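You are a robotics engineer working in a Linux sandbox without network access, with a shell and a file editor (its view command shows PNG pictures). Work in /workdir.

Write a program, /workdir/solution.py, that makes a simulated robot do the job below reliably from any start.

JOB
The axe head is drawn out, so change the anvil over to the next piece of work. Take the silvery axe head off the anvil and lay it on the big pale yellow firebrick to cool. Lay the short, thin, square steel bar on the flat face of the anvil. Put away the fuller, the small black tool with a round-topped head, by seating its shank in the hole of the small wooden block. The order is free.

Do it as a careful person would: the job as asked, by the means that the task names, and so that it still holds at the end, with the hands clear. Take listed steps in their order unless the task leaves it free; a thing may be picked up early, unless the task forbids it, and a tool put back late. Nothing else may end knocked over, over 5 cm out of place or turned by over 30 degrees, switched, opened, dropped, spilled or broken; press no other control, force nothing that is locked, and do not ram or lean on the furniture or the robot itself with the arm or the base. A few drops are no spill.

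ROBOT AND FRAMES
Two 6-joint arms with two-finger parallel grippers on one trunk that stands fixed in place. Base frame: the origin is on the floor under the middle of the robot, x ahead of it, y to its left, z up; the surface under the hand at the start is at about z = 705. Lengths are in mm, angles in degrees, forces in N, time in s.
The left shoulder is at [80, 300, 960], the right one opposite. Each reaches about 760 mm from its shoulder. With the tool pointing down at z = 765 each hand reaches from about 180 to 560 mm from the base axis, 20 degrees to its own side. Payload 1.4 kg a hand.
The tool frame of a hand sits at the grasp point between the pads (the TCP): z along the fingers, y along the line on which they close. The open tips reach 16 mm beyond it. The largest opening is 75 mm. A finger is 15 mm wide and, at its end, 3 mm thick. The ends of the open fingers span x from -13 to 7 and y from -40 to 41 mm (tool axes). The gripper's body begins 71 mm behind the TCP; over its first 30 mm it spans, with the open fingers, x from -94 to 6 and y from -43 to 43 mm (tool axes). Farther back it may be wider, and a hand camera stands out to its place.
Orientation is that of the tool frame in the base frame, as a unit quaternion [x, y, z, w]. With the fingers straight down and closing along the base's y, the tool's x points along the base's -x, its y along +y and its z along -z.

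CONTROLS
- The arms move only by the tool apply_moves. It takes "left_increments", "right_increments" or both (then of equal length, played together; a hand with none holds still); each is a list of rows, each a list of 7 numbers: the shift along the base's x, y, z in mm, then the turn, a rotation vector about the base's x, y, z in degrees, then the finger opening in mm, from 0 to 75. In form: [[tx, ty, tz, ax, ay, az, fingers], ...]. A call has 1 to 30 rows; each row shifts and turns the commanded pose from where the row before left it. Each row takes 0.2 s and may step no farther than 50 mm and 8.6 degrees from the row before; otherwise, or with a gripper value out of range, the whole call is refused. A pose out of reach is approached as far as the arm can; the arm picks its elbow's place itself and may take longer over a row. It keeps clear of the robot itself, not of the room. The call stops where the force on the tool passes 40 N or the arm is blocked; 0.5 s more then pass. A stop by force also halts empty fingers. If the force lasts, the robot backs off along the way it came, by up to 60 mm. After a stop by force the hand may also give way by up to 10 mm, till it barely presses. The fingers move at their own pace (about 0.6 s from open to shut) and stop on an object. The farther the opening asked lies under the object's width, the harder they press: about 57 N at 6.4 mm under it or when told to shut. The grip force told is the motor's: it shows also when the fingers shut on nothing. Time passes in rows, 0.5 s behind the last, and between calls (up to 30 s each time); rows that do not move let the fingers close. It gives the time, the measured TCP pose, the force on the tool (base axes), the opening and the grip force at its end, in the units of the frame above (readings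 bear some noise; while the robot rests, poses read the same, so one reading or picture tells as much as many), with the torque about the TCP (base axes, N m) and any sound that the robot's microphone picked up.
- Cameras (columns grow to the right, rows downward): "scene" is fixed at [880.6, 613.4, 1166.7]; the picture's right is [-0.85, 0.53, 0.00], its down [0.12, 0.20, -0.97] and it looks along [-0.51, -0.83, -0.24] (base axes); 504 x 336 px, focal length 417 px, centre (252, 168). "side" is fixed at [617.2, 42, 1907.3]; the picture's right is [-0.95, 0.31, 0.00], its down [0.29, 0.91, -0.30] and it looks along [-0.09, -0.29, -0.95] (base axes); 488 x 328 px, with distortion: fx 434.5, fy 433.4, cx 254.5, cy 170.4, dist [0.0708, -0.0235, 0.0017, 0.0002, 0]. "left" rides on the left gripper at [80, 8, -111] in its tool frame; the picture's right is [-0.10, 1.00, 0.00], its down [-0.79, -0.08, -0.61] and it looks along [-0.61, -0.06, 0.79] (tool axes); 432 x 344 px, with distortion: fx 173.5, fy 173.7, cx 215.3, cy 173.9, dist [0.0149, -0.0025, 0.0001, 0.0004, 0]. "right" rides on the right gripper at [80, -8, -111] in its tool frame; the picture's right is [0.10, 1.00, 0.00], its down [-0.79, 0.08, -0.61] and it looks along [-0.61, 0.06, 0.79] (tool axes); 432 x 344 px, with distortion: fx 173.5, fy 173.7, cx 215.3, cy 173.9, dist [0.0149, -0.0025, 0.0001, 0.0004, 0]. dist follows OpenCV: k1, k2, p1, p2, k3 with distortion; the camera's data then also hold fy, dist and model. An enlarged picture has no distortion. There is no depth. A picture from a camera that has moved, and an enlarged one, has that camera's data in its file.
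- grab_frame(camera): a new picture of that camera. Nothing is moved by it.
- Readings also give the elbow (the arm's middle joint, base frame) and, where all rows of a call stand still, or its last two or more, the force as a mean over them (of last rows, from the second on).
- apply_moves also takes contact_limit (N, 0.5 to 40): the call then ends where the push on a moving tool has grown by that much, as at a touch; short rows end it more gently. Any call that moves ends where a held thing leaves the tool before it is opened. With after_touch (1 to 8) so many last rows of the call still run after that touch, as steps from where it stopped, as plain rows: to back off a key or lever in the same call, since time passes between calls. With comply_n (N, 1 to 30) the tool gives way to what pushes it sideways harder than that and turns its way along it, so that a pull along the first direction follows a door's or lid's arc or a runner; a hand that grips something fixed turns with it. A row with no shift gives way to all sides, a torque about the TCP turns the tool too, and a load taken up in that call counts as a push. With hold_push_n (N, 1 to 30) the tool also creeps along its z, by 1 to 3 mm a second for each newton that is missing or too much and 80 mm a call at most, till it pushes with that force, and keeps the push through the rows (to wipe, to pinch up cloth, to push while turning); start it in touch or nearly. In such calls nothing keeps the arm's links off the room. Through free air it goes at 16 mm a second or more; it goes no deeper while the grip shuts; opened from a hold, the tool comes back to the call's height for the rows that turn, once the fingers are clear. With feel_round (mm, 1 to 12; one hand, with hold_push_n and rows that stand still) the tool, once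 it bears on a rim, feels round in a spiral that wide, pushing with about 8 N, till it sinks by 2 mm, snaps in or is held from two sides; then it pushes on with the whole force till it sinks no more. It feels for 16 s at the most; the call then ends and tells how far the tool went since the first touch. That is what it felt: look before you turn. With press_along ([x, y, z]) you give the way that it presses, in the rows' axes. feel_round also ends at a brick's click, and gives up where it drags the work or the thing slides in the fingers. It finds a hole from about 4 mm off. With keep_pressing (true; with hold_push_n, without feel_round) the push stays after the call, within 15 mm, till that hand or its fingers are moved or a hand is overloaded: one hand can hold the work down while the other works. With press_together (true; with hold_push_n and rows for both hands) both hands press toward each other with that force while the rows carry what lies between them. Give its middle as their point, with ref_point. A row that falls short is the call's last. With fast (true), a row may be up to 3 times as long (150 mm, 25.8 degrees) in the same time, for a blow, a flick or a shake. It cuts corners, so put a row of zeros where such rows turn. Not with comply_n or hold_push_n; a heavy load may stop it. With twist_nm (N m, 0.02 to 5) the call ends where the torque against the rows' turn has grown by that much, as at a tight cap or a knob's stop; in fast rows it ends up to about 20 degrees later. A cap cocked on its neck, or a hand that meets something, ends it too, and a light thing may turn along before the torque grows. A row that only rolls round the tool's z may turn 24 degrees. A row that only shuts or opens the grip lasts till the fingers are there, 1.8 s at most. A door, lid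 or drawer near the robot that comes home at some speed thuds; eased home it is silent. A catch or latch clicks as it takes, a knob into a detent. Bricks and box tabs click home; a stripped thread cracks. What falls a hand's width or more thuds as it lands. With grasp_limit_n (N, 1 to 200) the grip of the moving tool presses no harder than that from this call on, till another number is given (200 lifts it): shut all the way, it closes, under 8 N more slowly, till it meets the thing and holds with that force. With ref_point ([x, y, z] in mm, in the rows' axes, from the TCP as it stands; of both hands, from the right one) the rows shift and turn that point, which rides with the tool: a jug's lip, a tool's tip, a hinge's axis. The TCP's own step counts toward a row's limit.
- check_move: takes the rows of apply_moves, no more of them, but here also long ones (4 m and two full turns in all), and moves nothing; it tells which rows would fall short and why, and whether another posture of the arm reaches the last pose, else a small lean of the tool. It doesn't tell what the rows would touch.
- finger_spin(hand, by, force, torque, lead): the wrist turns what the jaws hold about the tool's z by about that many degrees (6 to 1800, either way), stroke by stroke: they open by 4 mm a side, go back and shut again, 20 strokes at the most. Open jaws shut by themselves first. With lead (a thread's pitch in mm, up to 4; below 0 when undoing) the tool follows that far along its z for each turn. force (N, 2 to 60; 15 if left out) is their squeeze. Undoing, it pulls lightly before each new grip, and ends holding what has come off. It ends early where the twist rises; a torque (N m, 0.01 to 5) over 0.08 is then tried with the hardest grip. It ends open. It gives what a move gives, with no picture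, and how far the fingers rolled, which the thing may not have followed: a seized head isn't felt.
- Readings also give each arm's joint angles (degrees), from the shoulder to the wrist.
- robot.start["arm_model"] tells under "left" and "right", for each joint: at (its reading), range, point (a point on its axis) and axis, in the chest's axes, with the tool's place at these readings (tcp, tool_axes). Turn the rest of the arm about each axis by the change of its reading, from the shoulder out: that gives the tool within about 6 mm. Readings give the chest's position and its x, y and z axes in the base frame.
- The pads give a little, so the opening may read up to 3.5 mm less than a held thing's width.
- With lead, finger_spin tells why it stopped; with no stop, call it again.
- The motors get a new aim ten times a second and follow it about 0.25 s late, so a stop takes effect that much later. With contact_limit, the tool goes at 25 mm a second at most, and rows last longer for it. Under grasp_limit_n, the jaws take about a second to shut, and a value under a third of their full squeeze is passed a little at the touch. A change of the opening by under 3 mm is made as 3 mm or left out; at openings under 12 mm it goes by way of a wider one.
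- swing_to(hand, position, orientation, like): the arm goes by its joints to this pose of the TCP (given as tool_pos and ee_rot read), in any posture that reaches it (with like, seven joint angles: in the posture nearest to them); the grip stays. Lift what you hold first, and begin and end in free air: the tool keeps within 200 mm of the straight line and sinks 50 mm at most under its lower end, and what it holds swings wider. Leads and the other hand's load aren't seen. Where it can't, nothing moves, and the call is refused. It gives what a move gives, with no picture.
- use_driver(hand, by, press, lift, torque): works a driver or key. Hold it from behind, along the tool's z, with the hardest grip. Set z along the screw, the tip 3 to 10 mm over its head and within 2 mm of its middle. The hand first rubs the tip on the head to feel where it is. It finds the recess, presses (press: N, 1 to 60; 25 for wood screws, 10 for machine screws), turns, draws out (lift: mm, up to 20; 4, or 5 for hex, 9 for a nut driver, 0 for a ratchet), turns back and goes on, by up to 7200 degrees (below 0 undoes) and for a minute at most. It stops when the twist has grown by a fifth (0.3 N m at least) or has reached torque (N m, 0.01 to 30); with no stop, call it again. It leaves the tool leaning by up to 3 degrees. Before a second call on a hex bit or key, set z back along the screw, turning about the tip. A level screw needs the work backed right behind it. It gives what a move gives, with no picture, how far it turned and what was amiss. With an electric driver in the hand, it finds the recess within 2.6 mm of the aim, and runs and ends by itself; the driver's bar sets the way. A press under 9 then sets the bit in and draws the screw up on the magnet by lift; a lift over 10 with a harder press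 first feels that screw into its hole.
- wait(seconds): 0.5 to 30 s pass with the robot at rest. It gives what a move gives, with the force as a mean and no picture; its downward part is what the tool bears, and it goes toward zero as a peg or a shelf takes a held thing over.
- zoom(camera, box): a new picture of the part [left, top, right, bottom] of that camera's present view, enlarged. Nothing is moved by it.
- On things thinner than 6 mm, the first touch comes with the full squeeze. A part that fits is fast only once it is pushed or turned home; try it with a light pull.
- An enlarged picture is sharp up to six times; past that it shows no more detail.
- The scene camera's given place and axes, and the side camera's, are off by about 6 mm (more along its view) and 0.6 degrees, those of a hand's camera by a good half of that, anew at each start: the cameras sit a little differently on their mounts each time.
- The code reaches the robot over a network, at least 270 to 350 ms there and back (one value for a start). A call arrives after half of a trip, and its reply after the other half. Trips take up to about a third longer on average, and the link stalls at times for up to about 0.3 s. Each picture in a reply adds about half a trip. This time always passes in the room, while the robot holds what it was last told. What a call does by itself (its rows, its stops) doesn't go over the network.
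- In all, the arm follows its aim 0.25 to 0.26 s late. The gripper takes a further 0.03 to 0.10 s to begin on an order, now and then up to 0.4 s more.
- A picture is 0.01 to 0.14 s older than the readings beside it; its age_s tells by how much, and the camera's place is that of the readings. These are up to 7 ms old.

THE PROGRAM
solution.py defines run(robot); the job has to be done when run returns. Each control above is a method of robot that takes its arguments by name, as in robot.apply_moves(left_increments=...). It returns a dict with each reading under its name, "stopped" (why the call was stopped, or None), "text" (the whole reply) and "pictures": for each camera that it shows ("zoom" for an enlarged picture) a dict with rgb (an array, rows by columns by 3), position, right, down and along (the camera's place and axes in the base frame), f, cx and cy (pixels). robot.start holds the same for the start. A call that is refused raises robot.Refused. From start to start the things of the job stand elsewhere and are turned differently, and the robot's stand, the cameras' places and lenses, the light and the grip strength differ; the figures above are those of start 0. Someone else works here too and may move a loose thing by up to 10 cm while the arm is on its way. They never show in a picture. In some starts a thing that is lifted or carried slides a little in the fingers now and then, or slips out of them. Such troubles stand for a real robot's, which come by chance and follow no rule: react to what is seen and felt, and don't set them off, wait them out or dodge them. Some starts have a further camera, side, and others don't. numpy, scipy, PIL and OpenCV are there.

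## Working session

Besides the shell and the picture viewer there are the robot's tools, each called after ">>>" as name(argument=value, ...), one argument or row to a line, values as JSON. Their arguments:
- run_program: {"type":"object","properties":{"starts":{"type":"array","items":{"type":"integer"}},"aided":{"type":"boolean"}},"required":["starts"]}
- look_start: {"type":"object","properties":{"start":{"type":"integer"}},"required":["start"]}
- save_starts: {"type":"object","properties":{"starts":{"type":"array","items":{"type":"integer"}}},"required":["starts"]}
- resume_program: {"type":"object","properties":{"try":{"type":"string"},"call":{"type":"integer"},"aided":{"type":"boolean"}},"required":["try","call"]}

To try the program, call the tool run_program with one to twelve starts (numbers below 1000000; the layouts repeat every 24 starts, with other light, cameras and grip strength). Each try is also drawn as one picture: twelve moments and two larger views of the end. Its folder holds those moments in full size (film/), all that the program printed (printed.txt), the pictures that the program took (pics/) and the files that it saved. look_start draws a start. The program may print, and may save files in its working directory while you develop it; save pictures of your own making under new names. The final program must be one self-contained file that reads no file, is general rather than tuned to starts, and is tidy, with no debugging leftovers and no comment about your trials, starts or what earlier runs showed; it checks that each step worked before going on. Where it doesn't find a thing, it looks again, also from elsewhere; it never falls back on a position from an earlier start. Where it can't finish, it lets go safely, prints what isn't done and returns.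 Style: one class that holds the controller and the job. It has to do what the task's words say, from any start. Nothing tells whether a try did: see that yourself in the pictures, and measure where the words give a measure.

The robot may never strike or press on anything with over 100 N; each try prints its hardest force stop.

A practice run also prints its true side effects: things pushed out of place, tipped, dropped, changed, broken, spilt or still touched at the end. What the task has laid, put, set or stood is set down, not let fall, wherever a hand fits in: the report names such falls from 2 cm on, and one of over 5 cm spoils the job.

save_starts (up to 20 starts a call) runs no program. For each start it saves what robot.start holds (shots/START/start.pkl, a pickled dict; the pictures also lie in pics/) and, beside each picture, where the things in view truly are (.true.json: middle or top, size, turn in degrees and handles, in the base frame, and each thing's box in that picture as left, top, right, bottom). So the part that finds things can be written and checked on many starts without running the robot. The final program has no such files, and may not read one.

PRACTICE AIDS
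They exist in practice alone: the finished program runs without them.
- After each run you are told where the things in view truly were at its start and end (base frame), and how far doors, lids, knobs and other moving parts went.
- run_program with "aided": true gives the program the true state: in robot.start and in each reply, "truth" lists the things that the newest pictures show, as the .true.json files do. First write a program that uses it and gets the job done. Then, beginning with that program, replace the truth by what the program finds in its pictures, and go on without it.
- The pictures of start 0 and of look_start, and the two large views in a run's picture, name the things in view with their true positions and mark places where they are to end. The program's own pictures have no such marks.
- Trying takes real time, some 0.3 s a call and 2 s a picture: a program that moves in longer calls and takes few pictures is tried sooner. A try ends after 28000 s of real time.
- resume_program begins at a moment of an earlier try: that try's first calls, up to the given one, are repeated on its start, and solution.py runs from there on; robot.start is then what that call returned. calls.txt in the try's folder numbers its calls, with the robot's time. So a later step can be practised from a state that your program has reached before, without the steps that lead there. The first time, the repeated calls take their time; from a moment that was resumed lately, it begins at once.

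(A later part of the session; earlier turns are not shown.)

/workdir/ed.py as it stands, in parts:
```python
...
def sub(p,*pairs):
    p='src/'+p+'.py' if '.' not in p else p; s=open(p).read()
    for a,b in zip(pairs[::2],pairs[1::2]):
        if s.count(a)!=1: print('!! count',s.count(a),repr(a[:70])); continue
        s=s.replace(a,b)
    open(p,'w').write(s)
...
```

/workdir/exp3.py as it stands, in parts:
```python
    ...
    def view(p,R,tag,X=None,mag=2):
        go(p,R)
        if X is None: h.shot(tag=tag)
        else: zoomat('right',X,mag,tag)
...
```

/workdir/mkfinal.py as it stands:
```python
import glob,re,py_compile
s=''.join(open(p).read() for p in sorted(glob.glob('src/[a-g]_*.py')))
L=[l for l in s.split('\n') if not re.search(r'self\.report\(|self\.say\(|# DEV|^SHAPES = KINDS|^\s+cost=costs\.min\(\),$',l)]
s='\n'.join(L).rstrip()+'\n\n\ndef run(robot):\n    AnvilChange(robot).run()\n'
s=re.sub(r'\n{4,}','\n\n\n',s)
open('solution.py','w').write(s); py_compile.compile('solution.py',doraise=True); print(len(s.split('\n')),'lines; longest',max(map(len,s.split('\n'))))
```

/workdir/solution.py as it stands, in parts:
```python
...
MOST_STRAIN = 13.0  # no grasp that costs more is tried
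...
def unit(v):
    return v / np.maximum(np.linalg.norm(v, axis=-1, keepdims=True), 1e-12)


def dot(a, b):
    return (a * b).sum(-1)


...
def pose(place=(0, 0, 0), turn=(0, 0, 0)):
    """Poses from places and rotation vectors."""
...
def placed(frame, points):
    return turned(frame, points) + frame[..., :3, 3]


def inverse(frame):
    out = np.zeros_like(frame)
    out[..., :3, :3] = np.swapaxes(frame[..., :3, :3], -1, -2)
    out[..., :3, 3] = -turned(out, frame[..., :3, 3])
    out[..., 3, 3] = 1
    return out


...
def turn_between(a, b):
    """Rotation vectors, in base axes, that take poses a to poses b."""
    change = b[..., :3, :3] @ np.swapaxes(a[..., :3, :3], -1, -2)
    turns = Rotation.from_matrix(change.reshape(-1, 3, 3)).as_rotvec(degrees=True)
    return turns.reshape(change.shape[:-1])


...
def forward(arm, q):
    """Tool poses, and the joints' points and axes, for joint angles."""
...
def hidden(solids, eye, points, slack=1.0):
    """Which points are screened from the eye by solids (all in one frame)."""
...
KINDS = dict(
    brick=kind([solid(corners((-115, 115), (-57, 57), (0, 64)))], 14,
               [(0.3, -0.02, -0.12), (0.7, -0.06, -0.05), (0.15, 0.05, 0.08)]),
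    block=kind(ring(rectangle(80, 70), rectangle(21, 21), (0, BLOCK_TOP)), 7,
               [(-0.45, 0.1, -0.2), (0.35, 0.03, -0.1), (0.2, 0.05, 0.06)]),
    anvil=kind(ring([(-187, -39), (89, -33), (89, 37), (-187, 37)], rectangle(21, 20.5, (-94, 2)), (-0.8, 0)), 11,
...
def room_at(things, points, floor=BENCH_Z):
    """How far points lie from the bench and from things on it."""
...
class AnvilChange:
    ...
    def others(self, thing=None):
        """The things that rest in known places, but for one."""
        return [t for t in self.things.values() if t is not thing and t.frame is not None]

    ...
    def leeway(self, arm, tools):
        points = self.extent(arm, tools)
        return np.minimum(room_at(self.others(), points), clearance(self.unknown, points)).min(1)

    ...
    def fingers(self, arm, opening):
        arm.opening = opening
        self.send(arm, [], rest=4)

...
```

```bash
cd /workdir && sed -n 400,830p solution.py | head -c 29000
```

```text
                    pieces.append([a + share * (b - a), (b - a) / count, *sides])
    pieces = np.array(pieces)
    return Record(parts=parts, middles=pieces[:, 0], runs=pieces[:, 1], sides=pieces[:, 2:],
                  corners=np.concatenate([p.corners for p in parts]))


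def outline(shape, frame, view, screens):
    """The edge pieces that a view shows, with their pixel normals pointing outward."""
    eye = placed(inverse(frame), view.pose[:3, 3])
    facing = dot(shape.sides, (eye - shape.middles)[:, None]) > 0
    rim = facing.sum(1) == 1
    keep = rim | facing.all(1) & (dot(shape.sides[:, 0], shape.sides[:, 1]) < 0.7)
    keep[keep] = ~hidden(shape.parts, eye, shape.middles[keep], 0.3)
    points = placed(frame, shape.middles[keep])
    pixels = project(view, points)
    seen = sample(view.clear, pixels) > 0.9
    for other in screens:
        back = inverse(other.frame)
        seen &= ~hidden(other.shape.body, placed(back, view.pose[:3, 3]), placed(back, points + 4 * unit(view.pose[:3, 3] - points)), 0)
    keep[keep] = seen
    points, pixels = points[seen], pixels[seen]
    runs = project(view, points + turned(frame, shape.runs[keep])) - pixels
    normals = unit(runs[:, ::-1] * [1, -1])
    outward = project(view, points + turned(frame, shape.sides[keep].sum(1))) - pixels
    scale = view.f / np.maximum((points - view.pose[:3, 3]) @ view.pose[:3, 2], 5)
    return Record(points=points, pixels=pixels, runs=runs, rim=rim[keep], scale=scale, lengths=np.linalg.norm(runs, axis=1) / scale,
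                  normals=normals * np.where(dot(normals, outward) < 0, -1, 1)[:, None])


def profiles(image, edge, offsets):
    """An image across each edge piece, averaged along the piece."""
    across = edge.pixels[:, None] + offsets[..., None] * edge.normals[:, None]
    return sample(image, across[:, :, None] + edge.runs[:, None, None] * np.linspace(-0.4, 0.4, 4)[:, None]).mean(2)


def nearest_steps(view, edge, reach):
    """How far (pixels) from each piece the picture's tone steps, and how clearly (0 to 1)."""
    step = np.maximum(reach * edge.scale / 6, 0.7)
    tones = profiles(view.tone, edge, step[:, None] * np.arange(-8, 9))
    rise = np.linalg.norm(tones[:, 2:] - tones[:, :-2], axis=-1)
    best = 1 + (rise * np.exp(-np.linspace(-1, 1, 15) ** 2))[:, 1:-1].argmax(1)
    left, peak, right = (rise[np.arange(len(best)), best + k] for k in (-1, 0, 1))
    fine = np.clip((right - left) / np.maximum(4 * peak - 2 * left - 2 * right, 1e-6), -1, 1)
    return (best - 7 + fine) * step, peak ** 2 / (peak ** 2 + 0.15 ** 2)


def fit_pose(shape, frame, views, spread, reaches, screens=()):
    """Move a shape onto the edges in the views; spread says how freely it shifts and turns."""
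    start, moved, normal = frame, np.zeros(6), np.diag(np.asarray(spread, float) ** -2)
    for reach in reaches:
        slopes, gaps, weights, lengths, slack = [], [], [], [], []
        for view in views:
            edge = outline(shape, frame, view, screens)
            gap, clarity = nearest_steps(view, edge, reach)
            push = np.column_stack([edge.normals, -dot(edge.normals, edge.pixels - view.centre) / view.f]) @ view.pose[:3, :3].T
            slopes.append(np.hstack([push, np.radians(np.cross(edge.points - frame[:3, 3], push))]))
            gaps.append(gap / edge.scale)
            weights.append(clarity)
            lengths.append(edge.lengths * np.where(edge.rim, 1, 0.4))
            slack.append(0.5 + 0.7 / edge.scale)
        slopes, gaps, weights, lengths, slack = map(np.concatenate, (slopes, gaps, weights, lengths, slack))
        change = np.zeros(6)
        for tolerance in (reach, reach / 2, reach / 4):
            misfit = (gaps - slopes @ change) / np.maximum(tolerance, slack)
            trust = weights * lengths / 10 / slack ** 2 / (1 + misfit ** 2) ** 2
            change = np.linalg.solve(normal + (slopes.T * trust) @ slopes, slopes.T @ (trust * gaps) - normal @ moved)
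        moved += change
        frame = nudged(start, moved)
    return frame


# ---------------------------------------------------------------- the things

def ring(outer, inner, heights):
    """Four convex parts between an outer and an inner quadrilateral."""
    return [solid([(*p, z) for p in (outer[i - 1], outer[i], inner[i - 1], inner[i]) for z in heights]) for i in range(4)]


def rectangle(x, y, middle=(0, 0)):
    return np.array([(-x, -y), (x, -y), (x, y), (-x, y)]) / 2 + middle


def drum(radius, heights):
    return solid([(radius * np.cos(a), radius * np.sin(a), z) for a in np.radians(range(0, 360, 18)) for z in heights])


def fuller_parts():
    arc = [(11.4 * np.cos(a), 59.4 + 11.4 * np.sin(a)) for a in np.radians([31, 50, 70, 90])]
    head = [(x, side * y, z) for x in (-21.7, 21.7) for side in (-1, 1) for y, z in [(20, 36.4), (20, 47.8)] + arc]
    return [solid(head), solid(corners((-8.85, 8.85), (-8.85, 8.85), (0, 36.4)))]


def axe_parts():
    """Slices from the bit to the poll; the origin is under the waist."""
    bit = corners([-81], [-43], (0.5, 4.5)) + corners([-93], [10], (0.5, 4.5))
    cuts = [bit] + [corners([x], ys, zs) for x, ys, zs in [
        (-60, (-35, 11), (0.5, 8)), (-25, (-20.5, 12), (0.5, 13)), (2, (-12.6, 15.6), (0.5, 17.8)),
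        (22, (-15.2, 16.7), (-0.5, 18)), (45, (-21.4, 18.8), (-6, 20.5)), (70, (-20.4, 16.2), (-7.7, 21.4))]]
    return [solid(a + b) for a, b in zip(cuts, cuts[1:])]


def anvil_body():
    """The slab, horn, waist and foot under the face, whose middle is the origin."""
    waist = corners((-68, 55), (-38, 38), [-135])
    return [solid(corners((-190, 115), (-41, 39), (-22, -1)) + corners((-75, 115), (-41, 39), [-58])),
            solid(corners([115], (-34, 34), (-58, -14)) + corners([238], (-5, 5), (-30, -20))),
            solid(corners((-75, 70), (-41, 39), [-58]) + waist),
            solid(waist + corners((-110, 100), (-80, 80), (-190, -ANVIL_TOP)))]


def grasps_about(point, yaw, width, cost, backs):
    """Tool poses that close along the thing's y turned by a yaw, from all round that axis: (pose, width, cost)."""
    square = pose(point, yaw * Z)
    return [(square @ spin(Y, angle) @ spin(Z, flip) @ pose(-back * Z), width, cost + back / 12)
            for angle, flip, back in product(range(0, 360, 5), (0, 180), backs)]


def kind(parts, piece, colour, **traits):
    """A thing's shape and colour, its grasps, and the ways it can rest, be laid and lean on a floor at z = 0.

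    A colour is a chain of shaded and lit forms, then their spread, each as lightness, redness and blueness against the bench.
    To draw the thing out of a tight spot a grasp may be skewed: shifted square to its closing, rolled about that line, and yawed.
    """
    shape = shape_from(parts, piece)
    vars(shape).update(colour=np.array(colour), body=parts, rests=[(0, 0, 0)], level=0, period=180, bulk=0.9, grips=[],
                       skews=[(0, 0, 0)], leans=[])
    vars(shape).update(traits)
    shape.size = np.ptp(shape.corners, axis=0)
    shape.middle = shape.corners.min(0) + shape.size / 2
    shape.probes = np.array([shape.middle, *(part.corners.mean(0) for part in parts), *shape.corners[[0, -1]]])
    shape.radius = max(np.linalg.norm(part.corners - shape.middle, axis=1).max() for part in shape.body)
    shape.rests, shape.lays = pose(turn=shape.rests), pose(turn=traits.get("lays", shape.rests))
    shape.leans = [spin(Y, side * lean) @ rest for lean, side, rest in product(shape.leans, (-1, 1), shape.rests)]
    for rest in (*shape.rests, *shape.lays, *shape.leans):
        points = placed(rest, shape.corners)
        rest[:3, 3] = -(points.min(0) + points.max(0) * (X + Y)) / [2, 2, 1]
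    if shape.grips:
        shape.grasps, shape.widths, shape.costs = map(np.array, zip(*(g for grip in shape.grips for g in grasps_about(*grip))))
        along, roll, yaw = np.array(shape.skews, float).T
        rise = np.abs(np.sin(np.radians(roll))) * (shape.opening / 2 + 2)
        shape.skews = pose(np.outer(along, X) + np.outer(rise, Z), np.outer(yaw, Z)) @ spin(X, roll)
        shape.skew_costs = np.abs(along) / 25 + (roll / 15) ** 2 + np.abs(yaw) / 15
    return shape


BARE_WOOD = np.array([(-0.2, 0, 0), (0.1, 0, 0), (0.15, 0.045, 0.055)])
KINDS = dict(
    brick=kind([solid(corners((-115, 115), (-57, 57), (0, 64)))], 14,
               [(0.3, -0.02, -0.12), (0.7, -0.06, -0.05), (0.15, 0.05, 0.08)]),
    block=kind(ring(rectangle(80, 70), rectangle(21, 21), (0, BLOCK_TOP)), 7,
               [(-0.45, 0.1, -0.2), (0.35, 0.03, -0.1), (0.2, 0.05, 0.06)]),
    anvil=kind(ring([(-187, -39), (89, -33), (89, 37), (-187, 37)], rectangle(21, 20.5, (-94, 2)), (-0.8, 0)), 11,
               [(0.35, -0.13, 0.2), (0.6, -0.14, 0.2), (0.2, 0.06, 0.07)], level=ANVIL_TOP, period=360, body=anvil_body()),
    tub=kind([drum(48, (0, 10))], 16, [(0.1, -0.52, 0.36), (0.4, -0.5, 0.35), (0.2, 0.1, 0.1)],
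             level=71, period=12, body=[drum(48, (-71, 10))]),
    tin=kind([drum(75, (0, 190)), drum(80, (190, 196))], 24, [(-0.8, -0.19, -0.04), (0.05, -0.22, 0.03), (0.2, 0.04, 0.06)],
             period=12, body=[drum(80, (0, 196)), drum(25, (196, 222))]),
    axe=kind(axe_parts(), 10, [(-0.3, -0.16, 0.19), (0.7, -0.16, 0.21), (0.3, 0.06, 0.07)], period=360,
             rests=[(0, -3, 0), (180, 0, 0)], task="the axe head is not seen on the firebrick", kg=0.35, opening=75,
             grips=[((-10, -1, 14), 7, 30, 0, (0, 4)), ((-10, -1, 4), 7, 30, 1, (0, 4))],
             skews=list(product((0, -40, 40), (0, -10, 10), (0, -20, 20))), leans=(15, 30)),
    bar=kind([solid(corners((-85, 85), (-6, 6), (-6, 6)))], 8, [(-0.9, -0.1, 0.16), (-0.05, -0.185, 0.24), (0.22, 0.07, 0.1)],
             task="the bar is not seen on the anvil", kg=0.19, opening=44, grips=[((0, 0, 11), 0, 12, 0, [0])],
             skews=list(product((0, -40, 40, -68, 68), (0, -13, 13, -26, 26), (0, -22, 22))), leans=(8, 16, 26)),
    fuller=kind(fuller_parts(), 7, [(-1.25, 0.06, -0.04), (-0.2, -0.04, 0.07), (-1.2, -0.06, 0.11), (0.15, 0.04, 0.05)],
                period=360, bulk=0.4, rests=[(0, 0, 0), (121.5, 0, 0), (90, 0, 0), (0, 90, 0), (73, 0, 0), (0, 70.6, 0)],
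                lays=[(0, 0, 0), (121.5, 0, 0), (94, 0, 0), (0, 90, 0)],
                task="the fuller is not seen seated in its block", kg=0.48, opening=75,
                grips=[((0, 0, 54), 90, 43, 0, (0, 6)), ((0, 0, 44), 0, 40, 1, (0, 4))],
                skews=list(product([0], (0, -14, 14), (0, -18, 18, -36, 36, -54, 54)))))


# ---------------------------------------------------------------- finding things

def grid(low, high, step, height=0.0):
    xs, ys = np.meshgrid(np.arange(low[0], high[0], step), np.arange(low[1], high[1], step), indexing="ij")
    return np.stack([xs, ys, np.full(xs.shape, height)], -1)


def bench_tone(views):
    points = grid((200, -450), (650, 450), 10.0, BENCH_Z)
    tones = [sample(v.tone, pixels)[sample(v.clear, pixels) > 0.9] for v in views for pixels in [project(v, points)]]
    return np.median(np.concatenate(tones), axis=0)


def likeness(view, colour):
    """How well each pixel fits a colour, anywhere between its shaded and its lit forms, which may be burnt out."""
    to_colour = np.array([(0, 1, 0), (1, -1, -1), (0, 0, 1)])
    forms = np.linspace(colour[:-2], colour[1:-1], 7).reshape(-1, 3)
    forms = np.minimum(forms @ np.linalg.inv(to_colour) + view.bench, np.log(255 + 12))
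    scaled = np.float32(to_colour / colour[-1])
    misfit = np.min([cv2.transform(view.soft - form, scaled.T) ** 2 @ np.ones(3, np.float32) for form in np.float32(forms)], axis=0)
    return 1 / (1 + (misfit / 4) ** 2)


def blobs(shape, views, likes, points, allowed, count):
    """The places and yaws on a level grid at which a patch of the thing's size and colour stands out."""
    step = points[1, 0, 0] - points[0, 0, 0]
    total, weight = np.zeros((2,) + points.shape[:2], np.float32)
    for view, like in zip(views, likes):
        pixels = project(view, points + Z * shape.size[2] * shape.bulk)
        seen = sample(view.clear, pixels) * (view.f / np.linalg.norm(points - view.pose[:3, 3], axis=-1))
        total, weight = total + seen * sample(like, pixels), weight + seen
    picture = np.float32(total / (weight + 0.05))
    half = step * np.ceil((np.linalg.norm(shape.size[:2]) / 2 + 25) / step)
    around = grid((-half, -half), (half + 1, half + 1), step)
    yaws, answers = np.arange(0, 180, max(4, 800 / shape.size[0])), []
    for yaw in yaws:
        outside = (np.abs(turned(spin(Z, -yaw), around)) - shape.size / 2)[..., :2].max(-1)
        core, rim = np.clip(0.5 - outside / step, 0, 1), np.abs(outside - 15) < 9
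        answers.append(cv2.filter2D(picture, -1, np.float32(core / core.sum() - rim / rim.sum())))
    best = np.max(answers, axis=0) * allowed
    peaks = np.argwhere(best == ndimage.maximum_filter(best, int(40 / step)))
    peaks = peaks[np.argsort(-best[tuple(peaks.T)])[:count]]
    return [(points[i, j], yaws[np.argmax([a[i, j] for a in answers])]) for i, j in peaks if best[i, j] > 0.05]


def contrasts(view, like, edge, pixels):
    """How far edge pieces, put at pixels, have the thing's colour inside and, on its rim, another outside."""
    across = edge.normals * np.maximum(2.5 * edge.scale, 1.3)[:, None]
    step = np.linalg.norm(sample(view.soft, pixels - across) - sample(view.soft, pixels + across), axis=-1)
    step, outside = step / (step + 0.2), sample(like, pixels + across)
    return sample(like, pixels - across) * np.where(edge.rim, (1 - outside + 2 * step) / 3, outside * step)


def weakest_side(edge, support):
    """The support of an outline, in which a short side that has none counts as much as a long one."""
    sides = np.exp(6 * (edge.normals @ turned(spin(Z, np.arange(0, 360, 45)), X)[:, :2].T - 1))
    sides *= (edge.lengths * edge.rim)[:, None]
    weights = np.minimum(sides.sum(0), 12) + 1e-9
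    return weights.sum() / (weights / (support @ sides / (sides.sum(0) + 1e-9) + 0.15)).sum(-1) - 0.15


def ratings(shape, frame, views, likes, shifts, screens, sharp=False):
    """How well the views show a shape at a pose, for each of some shifts; sharp also asks for exact edges.

    The screens are other things: they may hide the shape, and it can't lie inside them.
    """
    total, weight, longest = np.zeros(len(shifts)), 1e-6, 0.0
    for view, like in zip(views, likes):
        edge = outline(shape, frame, view, screens)
        if edge.rim.any():
            support = contrasts(view, like, edge, project(view, edge.points + shifts[:, None]))
            creases = 0.45 + 1.4 * (support @ (edge.lengths * ~edge.rim) + 4) / (edge.lengths @ ~edge.rim + 10)
            if sharp:
                creases = np.maximum(creases, 0.9)
                gap, clarity = nearest_steps(view, edge, 2)
                support = np.sqrt(support * clarity / (1 + (gap / (0.6 * edge.scale + 0.7)) ** 2))
            pixels = (edge.lengths * edge.scale) @ edge.rim
            total, weight = total + pixels * weakest_side(edge, support) * creases, weight + pixels
            longest = max(longest, edge.lengths @ edge.rim)
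    enough = shape.size.max() * (1.3 if len(views) > 1 else 0.5)  # a single close view may show the thing end on
    room = room_at(screens, placed(frame, shape.probes) + shifts[:, None], NO_FLOOR).min(1)
    return total / weight * min(longest / enough, 1) * np.clip(room / 8 + 2, 0, 1)


def fits_from(shape, guesses, views, shifts, spread, screens, likes=None, count=8):
    """Fits of a shape, the best first, from guesses (pose and weight) that may each be off by any of some shifts."""
    likes, starts, fits = likes or [likeness(view, shape.colour) for view in views], [], []
    for frame, weight in guesses:
        scores = ratings(shape, frame, views, likes, shifts, screens) * weight
        for _ in range(int(np.clip(4 * count / len(guesses), 1, 3))):
            starts.append((scores.max(), weight, pose(shifts[scores.argmax()]) @ frame))
            scores[np.linalg.norm(shifts - shifts[scores.argmax()], axis=1) < 7] = -1
    for _, weight, frame in sorted(starts, key=lambda start: -start[0])[:count]:
        frame = fit_pose(shape, frame, views, spread, (6, 5, 4, 3, 2), screens)
        fits.append(Record(frame=frame, score=weight * ratings(shape, frame, views, likes, np.zeros((1, 3)), screens, True)[0]))
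    return sorted(fits, key=lambda fit: -fit.score)


def bordered(shape, frame, view, screens):
    """How much of a shape's outline has the thing's colour inside and a step in tone, however faint, across it."""
    edge = outline(shape, frame, view, screens)
    across = edge.normals * np.maximum(edge.scale, 1.5)[:, None]
    step = ((sample(view.soft, edge.pixels - across) - sample(view.soft, edge.pixels + across)) ** 2).sum(-1)
    inside = sample(likeness(view, shape.colour), edge.pixels - 1.5 * across)
    return weakest_side(edge, step / (step + 0.06 ** 2) * np.sqrt(inside))


def fit_in_hand(shape, held, view, screens):
    """How a thing sits in the fingers, all in the tool's frame; the more it has slid, the more outline has to show it.

    While its old outline is still seen it has not slid, whatever stronger edges lie behind it.
    """
    guesses, best, most = [(spin(Y, turn) @ held, 1) for turn in range(-80, 81, 8)], held, 0
    for fit in fits_from(shape, guesses, [view], shifts_across(view, 12) * (X + Z), IN_HAND, screens, count=40):
        edge, slide = outline(shape, fit.frame, view, screens), fit.frame @ inverse(held)
        moved = np.linalg.norm(turn_between(held, fit.frame)) + 3 * np.linalg.norm(slide[:3, 3])
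        evidence = (fit.score - 0.35) * (edge.lengths @ edge.rim) - 15 * np.log1p(moved / 15)
        if fit.score > SURE and evidence > most:
            best, most = fit.frame, evidence
    if bordered(shape, held, view, screens) > 0.78 * bordered(shape, best, view, screens):
        return fit_pose(shape, held, [view], np.array(IN_HAND) / 2, (1.5, 1), screens)
    return best


def best_of(fits):
    return max(fits, key=lambda fit: fit.score, default=Record(score=0))


def shifts_within(reach):
    return grid((-reach, -reach), (reach + 1, reach + 1), 4.0).reshape(-1, 3)


def shifts_across(view, reach):
    return turned(view.pose, shifts_within(reach))


def search(shape, views, floors, screens, count):
    """Fits of a thing resting on one of some floors, the best first.

    A floor is a level grid with its mask, the thing's rests on it, how freely a fit may leave these, and
    places to try whatever their colour.
    """
    likes, fits = [likeness(view, shape.colour) for view in views], []
    for points, allowed, rests, spread, places in floors:
        for place, yaw in places or blobs(shape, views, likes, points, allowed, count):
            sharpness = [sample(v.clear, project(v, place)) * v.f / np.linalg.norm(v.pose[:3, 3] - place) for v in views]
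            best, plain = np.argsort(sharpness)[-4:], not places and spread == RESTING and shape.size[0] > 2 * shape.size[1]
            guesses = [(pose(place, (yaw + turn) * Z) @ rest, 0.92 if i else 1)
                       for turn in range(0, shape.period, 180 if plain else 12) for i, rest in enumerate(rests)]
            fits += fits_from(shape, guesses, [views[i] for i in best], shifts_within(20 if plain else 36), spread,
                              screens, [likes[i] for i in best])[:1]
    return sorted(fits, key=lambda fit: -fit.score)


# ---------------------------------------------------------------- room to move

def carve(views, things):
    """An upper bound on the height of whatever stands on the bench, from where bare wood is seen."""
    points = grid(MAP_LOW, MAP_HIGH, MAP_STEP)
    depths = []
    for view in views:
        bare = cv2.medianBlur(np.uint8(likeness(view, BARE_WOOD) > 0.45), 5)
        depth = np.float32(bare * 1e4)
        for thing in things:
            covered = cv2.dilate(shadow_of(view, thing.shape.body, thing.frame), np.ones((5, 5))) > bare
            depth[covered] = 1e4 if thing.shape.grips else np.linalg.norm(middle_of(thing) - view.pose[:3, 3])
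        depths.append(depth * (view.clear > 0.9))
    heights = np.full(points.shape[:2], BENCH_Z + ANVIL_TOP - 20, np.float32)
    for level in np.arange(heights.max(), BENCH_Z, -10):
        for view, depth in zip(views, depths):
            spots = points + level * Z
            heights[sample(depth, project(view, spots)) > np.linalg.norm(spots - view.pose[:3, 3], axis=-1)] = level - 10
    return np.maximum(ndimage.grey_opening(heights, 2), BENCH_Z)


def room_at(things, points, floor=BENCH_Z):
    """How far points lie from the bench and from things on it."""
    room = points[..., 2] - floor
    for thing in things:
        near = np.linalg.norm(points - middle_of(thing), axis=-1) < thing.shape.radius + 100
        local = (points[near] - thing.frame[:3, 3]) @ thing.frame[:3, :3]
        room[near] = np.minimum(room[near], depth_outside(thing.shape.body, local))
    return room


def propped(shape, frame, things):
    """Whether one of some things lies close under a shape."""
    room, lowered = (room_at(things, placed(frame, shape.middles) - drop * Z, NO_FLOOR) for drop in (0, 14))
    return ((room > 0) & (lowered < 0)).any()


def clearance(heights, points):
    cells = np.clip(np.int32((points[..., :2] - MAP_LOW) / MAP_STEP + 0.5), 0, np.array(heights.shape) - 1)
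    return points[..., 2] - heights[cells[..., 0], cells[..., 1]]


def middle_of(thing):
    return placed(thing.frame, thing.shape.middle)


def skewed_grasps(thing):
    """Tool poses for each skew and each grasp of a thing."""
    tools = thing.frame @ thing.shape.grasps
    level = pose(tools[:, :3, 3] * (X + Y) + middle_of(thing) * Z, np.outer(angle_about(Z, Y, tools[:, :3, 1]), Z))
    return level @ thing.shape.skews[:, None] @ inverse(level) @ tools


def hand_points(arm, tools, gap, shut):
    """Points that span the hand, its camera, the wrist's motor and the forearm at tool poses; the first 48 are the fingers' ends."""
    parts = hand_solids(shut)[:2] + hand_solids(gap)
    points = np.concatenate([s.corners for s in parts] + [s.ends.mean(1) for s in parts[-2:]]
                            + [corners((70, 92), (-20, 20), (-122, -100)), corners((25, 45), [0], [-111])])
    points = points @ np.swapaxes(tools[:, :3, :3], -1, -2) + tools[:, None, :3, 3]
    _, joints, axes = forward(arm.actual, backward(arm.actual, tools))
    outward = axes[:, 4] * np.sign(arm.axes[4] @ (arm.points[4] - arm.wrist))
    motor = [joints[:, 4] + along * outward + 33 * (np.cos(turn) * axes[:, 3] + np.sin(turn) * np.cross(outward, axes[:, 3]))
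             for along, turn in product((10, 40), np.radians(range(0, 360, 45)))]
    forearm = [joints[:, 3] + share * (joints[:, 2] - joints[:, 3]) + side * axes[:, 3] - 35 * Z
               for share, side in product((-0.12, 0.12, 0.4), (-42, 0, 42))]
    return np.concatenate([points, np.stack(motor + forearm, 1)], axis=1)


def joint_margins(arm, tools):
    q = backward(arm.actual, tools)
    return np.minimum(q - arm.limits[:, 0], arm.limits[:, 1] - q), q


def joints_for(arm, tools):
    """Joint angles for tool poses; where one is out of reach, the tool leans as little as it must."""
    sideways = unit(np.cross(tools[:, :3, 3] - arm.base, Z))
    leans = np.array(sorted(np.arange(-45, 61, 1.5), key=abs))[:, None, None] * sideways
    margins, q = joint_margins(arm, nudged(tools, np.concatenate([0 * leans, leans], -1)))
    return q[np.minimum(margins.min(-1), 1.5).argmax(0), np.arange(len(tools))]


def awkwardness(arm, tools, shape, things, heights):
    """What it costs to grasp or let go at tool poses; infinite where joints or things forbid it."""
    costs = np.full(tools.shape[:-2], np.inf)
    able = (tools[..., 2, 2] < -0.25) & (np.linalg.norm(tools[..., :3, 3] - arm.base, axis=-1) < 780)
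    able &= placed(tools, arm.mount[:3, 3] - STAND_OFF * Z)[..., 0] > TRUNK_X
    for chunk in np.array_split(np.flatnonzero(able), able.sum() // 2000 + 1) if able.any() else ():
        some = tools.reshape(-1, 4, 4)[chunk]
        margins, q = joint_margins(arm, some)
        for other in (backed_off(some), pose(LIFT * Z) @ some):
            margins = np.minimum(margins, joint_margins(arm, other)[0])
        keep = (margins > MARGINS).all(1) & (q[:, 3] > WRIST_RAISED)
        some, q = some[keep], q[keep]
        points = hand_points(arm, some, shape.opening, shape.widths.min())
        room = room_at(things, points)
        tip_room, room = room[:, :48].min(1), room[:, 48:].min(1)
        back = (backed_off(some) - some)[:, None, :3, 3]
        for shift in (back / 2, back, back + 60 * Z, back + 120 * Z, 70 * Z):
            room = np.minimum(room, room_at(things, points[:, 48:] + shift).min(1))
        cost = np.exp(-margins[keep] / [6, 6, 5, 6, 12, 8]) @ [4, 4, 3, 4, 4, 4]
        cost += ((q[:, 4] - 90) / 70) ** 2 + (q[:, 5] / 130) ** 2 + 5 * np.exp(-np.maximum(room, 0) / 7)
        cost += np.clip(10 - clearance(heights, points[:, 48:]), 0, 40).max(1) / 8 + np.maximum(-2 - tip_room, 0) / 2
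        costs.flat[chunk[keep]] = np.where((tip_room > (-12 if arm.thing else -2)) & (room > 3) & (cost < MOST_STRAIN), cost, np.inf)
    return costs
```

```bash
cd /workdir && sed -n 1090,1230p solution.py
```

```text
            top = placed(stand.frame, stand.shape.middle + stand.shape.size[2] / 2 * Z)
            outside = np.abs(placed(inverse(stand.frame), points) - stand.shape.middle) - stand.shape.size / 2
            floors.append((points + top[2] * Z, allowed & (outside[..., :2].max(-1) < 30), thing.shape.rests, RESTING, []))
        if thing is self.axe:  # it has the anvil's colour, and its eye may hang over the edge
            places = [(placed(self.anvil.frame, (x, y, 0)), 0) for x in range(-160, 90, 55) for y in (-25, 25)]
            floors.append((points + places[0][0][2] * Z, allowed, [pose(-thing.shape.middle * (X + Y))], RESTING, places))
        floors = [(points, allowed & (room_at(self.others(thing), points + 6 * Z) > 0), *more) for points, allowed, *more in floors]
        return [floor for floor in floors if floor[1].any()]

    def sightings(self, thing, views, near=None, comb=False):
        """Fits of a thing to some views, the best first."""
        fits = search(thing.shape, views, self.floors(thing, near, comb), self.others(thing), 4)
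        if near is not None and thing.frame is not None:
            fits += fits_from(thing.shape, [(thing.frame, 1.05)], views, shifts_within(12), RESTING, self.others(thing))[:1]
        for fit in fits:
            fit.middle = placed(fit.frame, thing.shape.middle)
            if thing is self.axe and fit.middle[2] > BENCH_Z + 150 and abs(fit.frame[:3, 0] @ self.anvil.frame[:3, 0]) > 0.9:
                fit.score *= 0.7  # the anvil's own edges look like an axe head that lies along it
            if thing.shape.leans and abs(fit.frame[2, 2]) < 0.998 and not propped(thing.shape, fit.frame, self.others(thing)):
                fit.score *= 0.7
        fits = [fit for fit in fits if self.in_reach(fit.middle) and room_at(self.others(thing), fit.middle[None])[0] > -6]
        return sorted(fits, key=lambda fit: np.linalg.norm(fit.middle - views[0].pose[:3, 3]) / 5000 - fit.score)

    def guesses(self, thing, arms):
        """Places to look for a thing: where it was, then where the surveys show something like it."""
        if thing.frame is not None:
            yield middle_of(thing)
        for arm, afresh in product(arms, (False, True)):
            if afresh:
                self.survey(arm)
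            if afresh or arm.survey and not thing.touched:
                yield from (fit.middle for fit in self.sightings(thing, arm.survey)[:3] if fit.score > 0.6 * SURE)

    def examine(self, thing, arms, place, comb=False):
        """The best fit of a thing to close views of a place, and the fits that lie too far aside to be trusted."""
        arm = min(arms, key=lambda arm: np.linalg.norm(place - arm.base) + 300 * (not arm.survey) + 100 * arm.parked)
        views = list(self.inspect(arm, place, 330))
        for combing in (False, True)[:1 + comb]:
            fits = [fit for fit in self.sightings(thing, views, place, combing) if fit.score > 0.6 * SURE]
            best = best_of(fit for fit in fits if np.linalg.norm(fit.middle - place) < 90)
            if best.score > 1.1 * SURE or best_of(fits).score > 1.4 * SURE:
                break
        return best, [fit for fit in fits[:2] if fit.score > best.score]

    def find(self, thing, arms):
        """Look closely for a thing with any of some arms; tells whether it was found."""
        best = best_of([])
        for count, guess in enumerate(self.guesses(thing, arms)):
            fit, leads = self.examine(thing, arms, guess, thing.touched and count == 0)
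            best = best_of([best, fit])
            for lead in leads:
                if lead.score > best.score:
                    best = best_of([best, self.examine(thing, arms, lead.middle)[0]])
            if best.score > 1.1 * SURE:
                break
        if best.score < 0.9 * SURE:
            return False
        thing.frame = self.unsunk(thing, best.frame)
        return True

    def unsunk(self, thing, frame, give=0):
        """A pose raised out of what the thing rests on, but for some give."""
        sunk = -room_at(self.others(thing), placed(frame, thing.shape.middles)).min()
        return pose(np.clip(sunk - give, 0, 12) * Z) @ frame

    def spot(self, thing, arm, least):
        """Give a thing that has no place yet the one that an arm's survey shows; tells whether it has one."""
        for fit in self.sightings(thing, arm.survey)[:1] if thing.frame is None else ():
            if fit.score > least:
                thing.frame = fit.frame
        return thing.frame is not None

    def find_stands(self):
        """Survey till the brick, the block and the anvil are found, and map the bench."""
        for arm in self.arms * 2:
            self.survey(arm)
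            if all([self.spot(stand, arm, SURE) for stand in (self.brick, self.block, self.anvil)]):
                arms = [arm for arm in self.arms if arm.survey]
                for thing in self.things.values():
                    self.spot(thing, min(arms, key=lambda arm: np.linalg.norm(arm.base - middle_of(self.block))), 0.75 * SURE)
                self.unknown = carve([view for arm in arms for view in arm.survey], self.others())
                return True
        return False

    def recognise(self, thing, view, reach):
        """Fit a thing to a close view, within a reach of where it is thought to be; tells whether it is there."""
        spread = np.array([reach, reach, reach, 0.3, 0.3, reach]) / 3
        fit = fits_from(thing.shape, [(thing.frame, 1)], [view], shifts_across(view, reach), spread, self.others(thing))[0]
        if fit.score > SURE:
            thing.frame = fit.frame
        return fit.score > (0.7 * SURE if thing is self.bar else SURE)  # seen end on, the bar shows little outline

    def refit_held(self, arm, view=None):
        """Measure how the thing sits in the fingers."""
        shape, back = arm.thing.shape, inverse(self.tool(arm))
        view = view or self.look(arm, placed(self.carried(arm), shape.middle), shape.size.max() + 60)
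        in_hand = Record(**{**vars(view), "pose": back @ view.pose, "clear": view.past_hand})
        arm.held = fit_in_hand(shape, arm.held, in_hand, [Record(shape=t.shape, frame=back @ t.frame) for t in self.others()])

    # ------------------------------------------------------------ planning

    def goals(self, thing):
        """The poses in which a thing may be let go for good, and what each costs."""
        if thing is self.axe:
            top = self.brick.frame @ pose(self.brick.shape.size[2] * Z)
            goals = [(top @ spin(Z, yaw + end) @ pose(along * X) @ rest, abs(yaw) / 15 + abs(along) / 25)
                     for end, yaw, along, rest in product((0, 180), range(-20, 21, 10), (-24, -12, 0, 12, 24), thing.shape.rests)]
        elif thing is self.bar:
            goals = [(self.anvil.frame @ pose(across * Y + (6 + 38 * np.tan(np.radians(abs(tilt)))) * Z, yaw * Z) @ spin(Y, tilt),
                      (tilt / 7) ** 2 / 2 + abs(across) / 12)
                     for yaw, tilt, across in product(range(0, 360, 10), range(-15, 16, 3), (-10, 0, 10))]
        else:
            goals = [(self.block.frame @ pose((BLOCK_TOP - SHANK + short) * Z, yaw * Z), short / 8)
                     for yaw, short in product(range(0, 360, 90), (0, 4, 8, 12))]
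        return map(np.array, zip(*goals))

    def stops(self, thing):
        """Poses on free spots of the bench where a thing may be laid down for a new grip, and their costs."""
        points = grid(MAP_LOW, MAP_HIGH, MAP_STEP, BENCH_Z)
        free = (room_at(self.others(thing), points + 10 * Z) > 8) & (self.unknown < BENCH_Z + 12)
        room = np.minimum(ndimage.distance_transform_edt(free) * MAP_STEP, 80 + thing.shape.size[0] / 2)
        spots = [points.reshape(-1, 3)[np.argmax(4 * room - np.linalg.norm(points - [x, y, BENCH_Z], axis=-1))]
                 for x, y in ((400, 0), (380, -150))]
        stops = [(pose(spot, yaw * Z) @ rest @ spin(Z, flip), 2.0 * (thing is self.fuller and i == 0))
                 for spot, yaw, (i, rest), flip in product(spots, range(0, 360, 30), enumerate(thing.shape.lays), (0, 180))]
        return map(np.array, zip(*stops))

    def goal_costs(self, arm, thing, grasps):
        """The goals, and what each costs with each grasp; the fuller's shank has to be seen well from above."""
        goals, extras = self.goals(thing)
        extras[room_at(self.others(thing), placed(goals, thing.shape.middle)) < -2] = np.inf
        costs = extras[:, None] + self.strain(arm, thing, goals[:, None] @ grasps)
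        if thing is self.fuller:
            elevation = np.degrees(np.arcsin(unit(placed(grasps, arm.mount[:3, 3]))[:, 2]))
            costs += np.minimum(((elevation - 48) / 20) ** 2, 6)
        return goals, costs

    def strain(self, arm, thing, tools):
        return awkwardness(arm, tools, thing.shape, self.others(thing), self.unknown)

    def plan(self, thing):
```

```bash
cd /workdir && awk 'length>130 {print FILENAME": "FNR": "length": "$0}' solution.py; python -m pyflakes solution.py 2>&1 | head; cat ed.py
```

```text
solution.py: 418: 136:         seen &= ~hidden(other.shape.body, placed(back, view.pose[:3, 3]), placed(back, points + 4 * unit(view.pose[:3, 3] - points)), 0)
solution.py: 425: 132:     return Record(points=points, pixels=pixels, runs=runs, rim=rim[keep], scale=scale, lengths=np.linalg.norm(runs, axis=1) / scale,
solution.py: 591: 132:     misfit = np.min([cv2.transform(view.soft - form, scaled.T) ** 2 @ np.ones(3, np.float32) for form in np.float32(forms)], axis=0)
solution.py: 780: 133:     """Points that span the hand, its camera, the wrist's motor and the forearm at tool poses; the first 48 are the fingers' ends."""
solution.py: 828: 133:         costs.flat[chunk[keep]] = np.where((tip_room > (-12 if arm.thing else -2)) & (room > 3) & (cost < MOST_STRAIN), cost, np.inf)
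solution.py: 846: 131:         self.things = {name: Record(name=name, shape=shape, frame=None, touched=False, misses=[]) for name, shape in KINDS.items()}
solution.py: 977: 135:             ways.append((np.inf if self.unknown is None else self.leeway(arm, forward(arm.actual, cruise)[0]).min(), up, cruise, over))
solution.py: 1096: 132:         floors = [(points, allowed & (room_at(self.others(thing), points + 6 * Z) > 0), *more) for points, allowed, *more in floors]
solution.py: 1237: 132:             apart = np.linalg.norm(turn_between(missed, tools), axis=-1) + np.linalg.norm((tools - missed)[..., :3, 3], axis=-1) / 2
solution.py: 1315: 131:         """Draw the gripped thing along the bench to where a plain grasp is easy; square says that it has turned to the fingers."""
python3.13: No module named pyflakes
import sys
def sub(p,*pairs):
    p='src/'+p+'.py' if '.' not in p else p; s=open(p).read()
    for a,b in zip(pairs[::2],pairs[1::2]):
        if s.count(a)!=1: print('!! count',s.count(a),repr(a[:70])); continue
        s=s.replace(a,b)
    open(p,'w').write(s)
def cut(p,a,b,new):
    p='src/'+p+'.py' if '.' not in p else p; s=open(p).read(); i=s.index(a); j=s.index(b,i) if b else len(s); open(p,'w').write(s[:i]+new+s[j:])
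```

```bash
cd /workdir && cp -r src src_bak_1340 && grep -l "seen &= ~hidden" src/*.py; grep -l "def likeness" src/*.py; grep -l "def hand_points" src/*.py
python - <<'E'
from ed import *
sub('c_fit',
'''    for other in screens:
        back = inverse(other.frame)
        seen &= ~hidden(other.shape.body, placed(back, view.pose[:3, 3]), placed(back, points + 4 * unit(view.pose[:3, 3] - points)), 0)
''','''    for other in screens:
        back, nearer = inverse(other.frame), points + 4 * unit(view.pose[:3, 3] - points)
        seen &= ~hidden(other.shape.body, placed(back, view.pose[:3, 3]), placed(back, nearer), 0)
''',
'''    return Record(points=points, pixels=pixels, runs=runs, rim=rim[keep], scale=scale, lengths=np.linalg.norm(runs, axis=1) / scale,
                  normals=normals * np.where(dot(normals, outward) < 0, -1, 1)[:, None])''',
'''    normals *= np.where(dot(normals, outward) < 0, -1, 1)[:, None]
    return Record(points=points, pixels=pixels, runs=runs, rim=rim[keep], scale=scale, normals=normals,
                  lengths=np.linalg.norm(runs, axis=1) / scale)''')
sub('e_find',
'''    forms = np.minimum(forms @ np.linalg.inv(to_colour) + view.bench, np.log(255 + 12))
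''','''    forms = np.float32(np.minimum(forms @ np.linalg.inv(to_colour) + view.bench, np.log(255 + 12)))
''',' for form in np.float32(forms)]',' for form in forms]')
sub('f_plan',
'''"""Points that span the hand, its camera, the wrist's motor and the forearm at tool poses; the first 48 are the fingers' ends."""''',
'''"""Points that span the hand, its camera, the wrist's motor and the forearm; the first 48 are the fingers' ends."""''',
'''        costs.flat[chunk[keep]] = np.where((tip_room > (-12 if arm.thing else -2)) & (room > 3) & (cost < MOST_STRAIN), cost, np.inf)''',
'''        possible = (tip_room > (-12 if arm.thing else -2)) & (room > 3) & (cost < MOST_STRAIN)
        costs.flat[chunk[keep]] = np.where(possible, cost, np.inf)''')
sub('g_job',
'''        self.things = {name: Record(name=name, shape=shape, frame=None, touched=False, misses=[]) for name, shape in KINDS.items()}''',
'''        self.things = {name: Record(name=name, shape=KINDS[name], frame=None, touched=False, misses=[]) for name in KINDS}''',
'''            ways.append((np.inf if self.unknown is None else self.leeway(arm, forward(arm.actual, cruise)[0]).min(), up, cruise, over))
            if ways[-1][0] > 30:''',
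'''            room = np.inf if self.unknown is None else self.leeway(arm, forward(arm.actual, cruise)[0]).min()
            ways.append((room, up, cruise, over))
            if room > 30:''',
'''        floors = [(points, allowed & (room_at(self.others(thing), points + 6 * Z) > 0), *more) for points, allowed, *more in floors]''',
'''        floors = [(points, allowed & (room_at(self.others(thing), points + 6 * Z) > 0), *more)
                  for points, allowed, *more in floors]''',
'''            apart = np.linalg.norm(turn_between(missed, tools), axis=-1) + np.linalg.norm((tools - missed)[..., :3, 3], axis=-1) / 2
''','''            apart = np.linalg.norm(turn_between(missed, tools), axis=-1)
            apart += np.linalg.norm((tools - missed)[..., :3, 3], axis=-1) / 2
''',
'''"""Draw the gripped thing along the bench to where a plain grasp is easy; square says that it has turned to the fingers."""''',
'''"""Draw the gripped thing along the bench to where a plain grasp is easy; if square, it has turned to the fingers."""''')
E
python mkfinal.py; grep -n -i -e report -e 'say(' -e debug -e DEV -e truth -e 'open(' -e pickle -e 'print(' solution.py; cat t1.py | head -5; cat p2.py | head -30
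```

```text
src/c_fit.py
src/e_find.py
src/f_plan.py
1488 lines; longest 130
251:def reported_camera(picture):
846:            arm.mount = inverse(arm.read) @ reported_camera(arm.picture)
1027:        mount = inverse(arm.read) @ reported_camera(picture)
1477:            print("The robot refused a call:", refusal)
1483:            print(f"Not done: {thing.shape.task}.")
exec(open('data.py').read()); exec(open('lv.py').read().split("if __name__")[0].split('\n',1)[1])
def surveys():
    for r in RUNS:
        R,L=load(r); V=[v for v in R.views if v.tag=='survey']; b=bench_tone(V); T={}
        for v in R.views[::-1]: T.update(v.truth)
exec(open('p1.py').read().split("if __name__")[0])
def job_for(run):
    R,L=load(run); T={}
    for v in R.views[::-1]: T.update(v.truth)
    F=true_frames(T); V=[v for v in R.views if v.tag=='survey']; b=bench_tone(V)
    F['tin']=pose([*T['quench oil tin']['centre'][:2],705]); F['tub']=pose([*T['borax tub']['centre'][:2],776])
    for v in V: v.bench=b
    st=pickle.load(open(f'shots/{run[9:]}/start.pkl','rb')); j=J(Record(start=st))
    for k,t in j.things.items(): t.frame=F[k]
    j.unknown=carve(V,j.others()); j.arms[0].survey=V
    return j
if __name__=='__main__':
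  for run in [RUNS[0],RUNS[1],RUNS[4]]:
    j=job_for(run); print(run,j.brick.frame[:3,3])
    for t in (j.axe,j.bar,j.fuller):
        for _ in range(3):
            if show(j,t)[1] in (None,True): break
```

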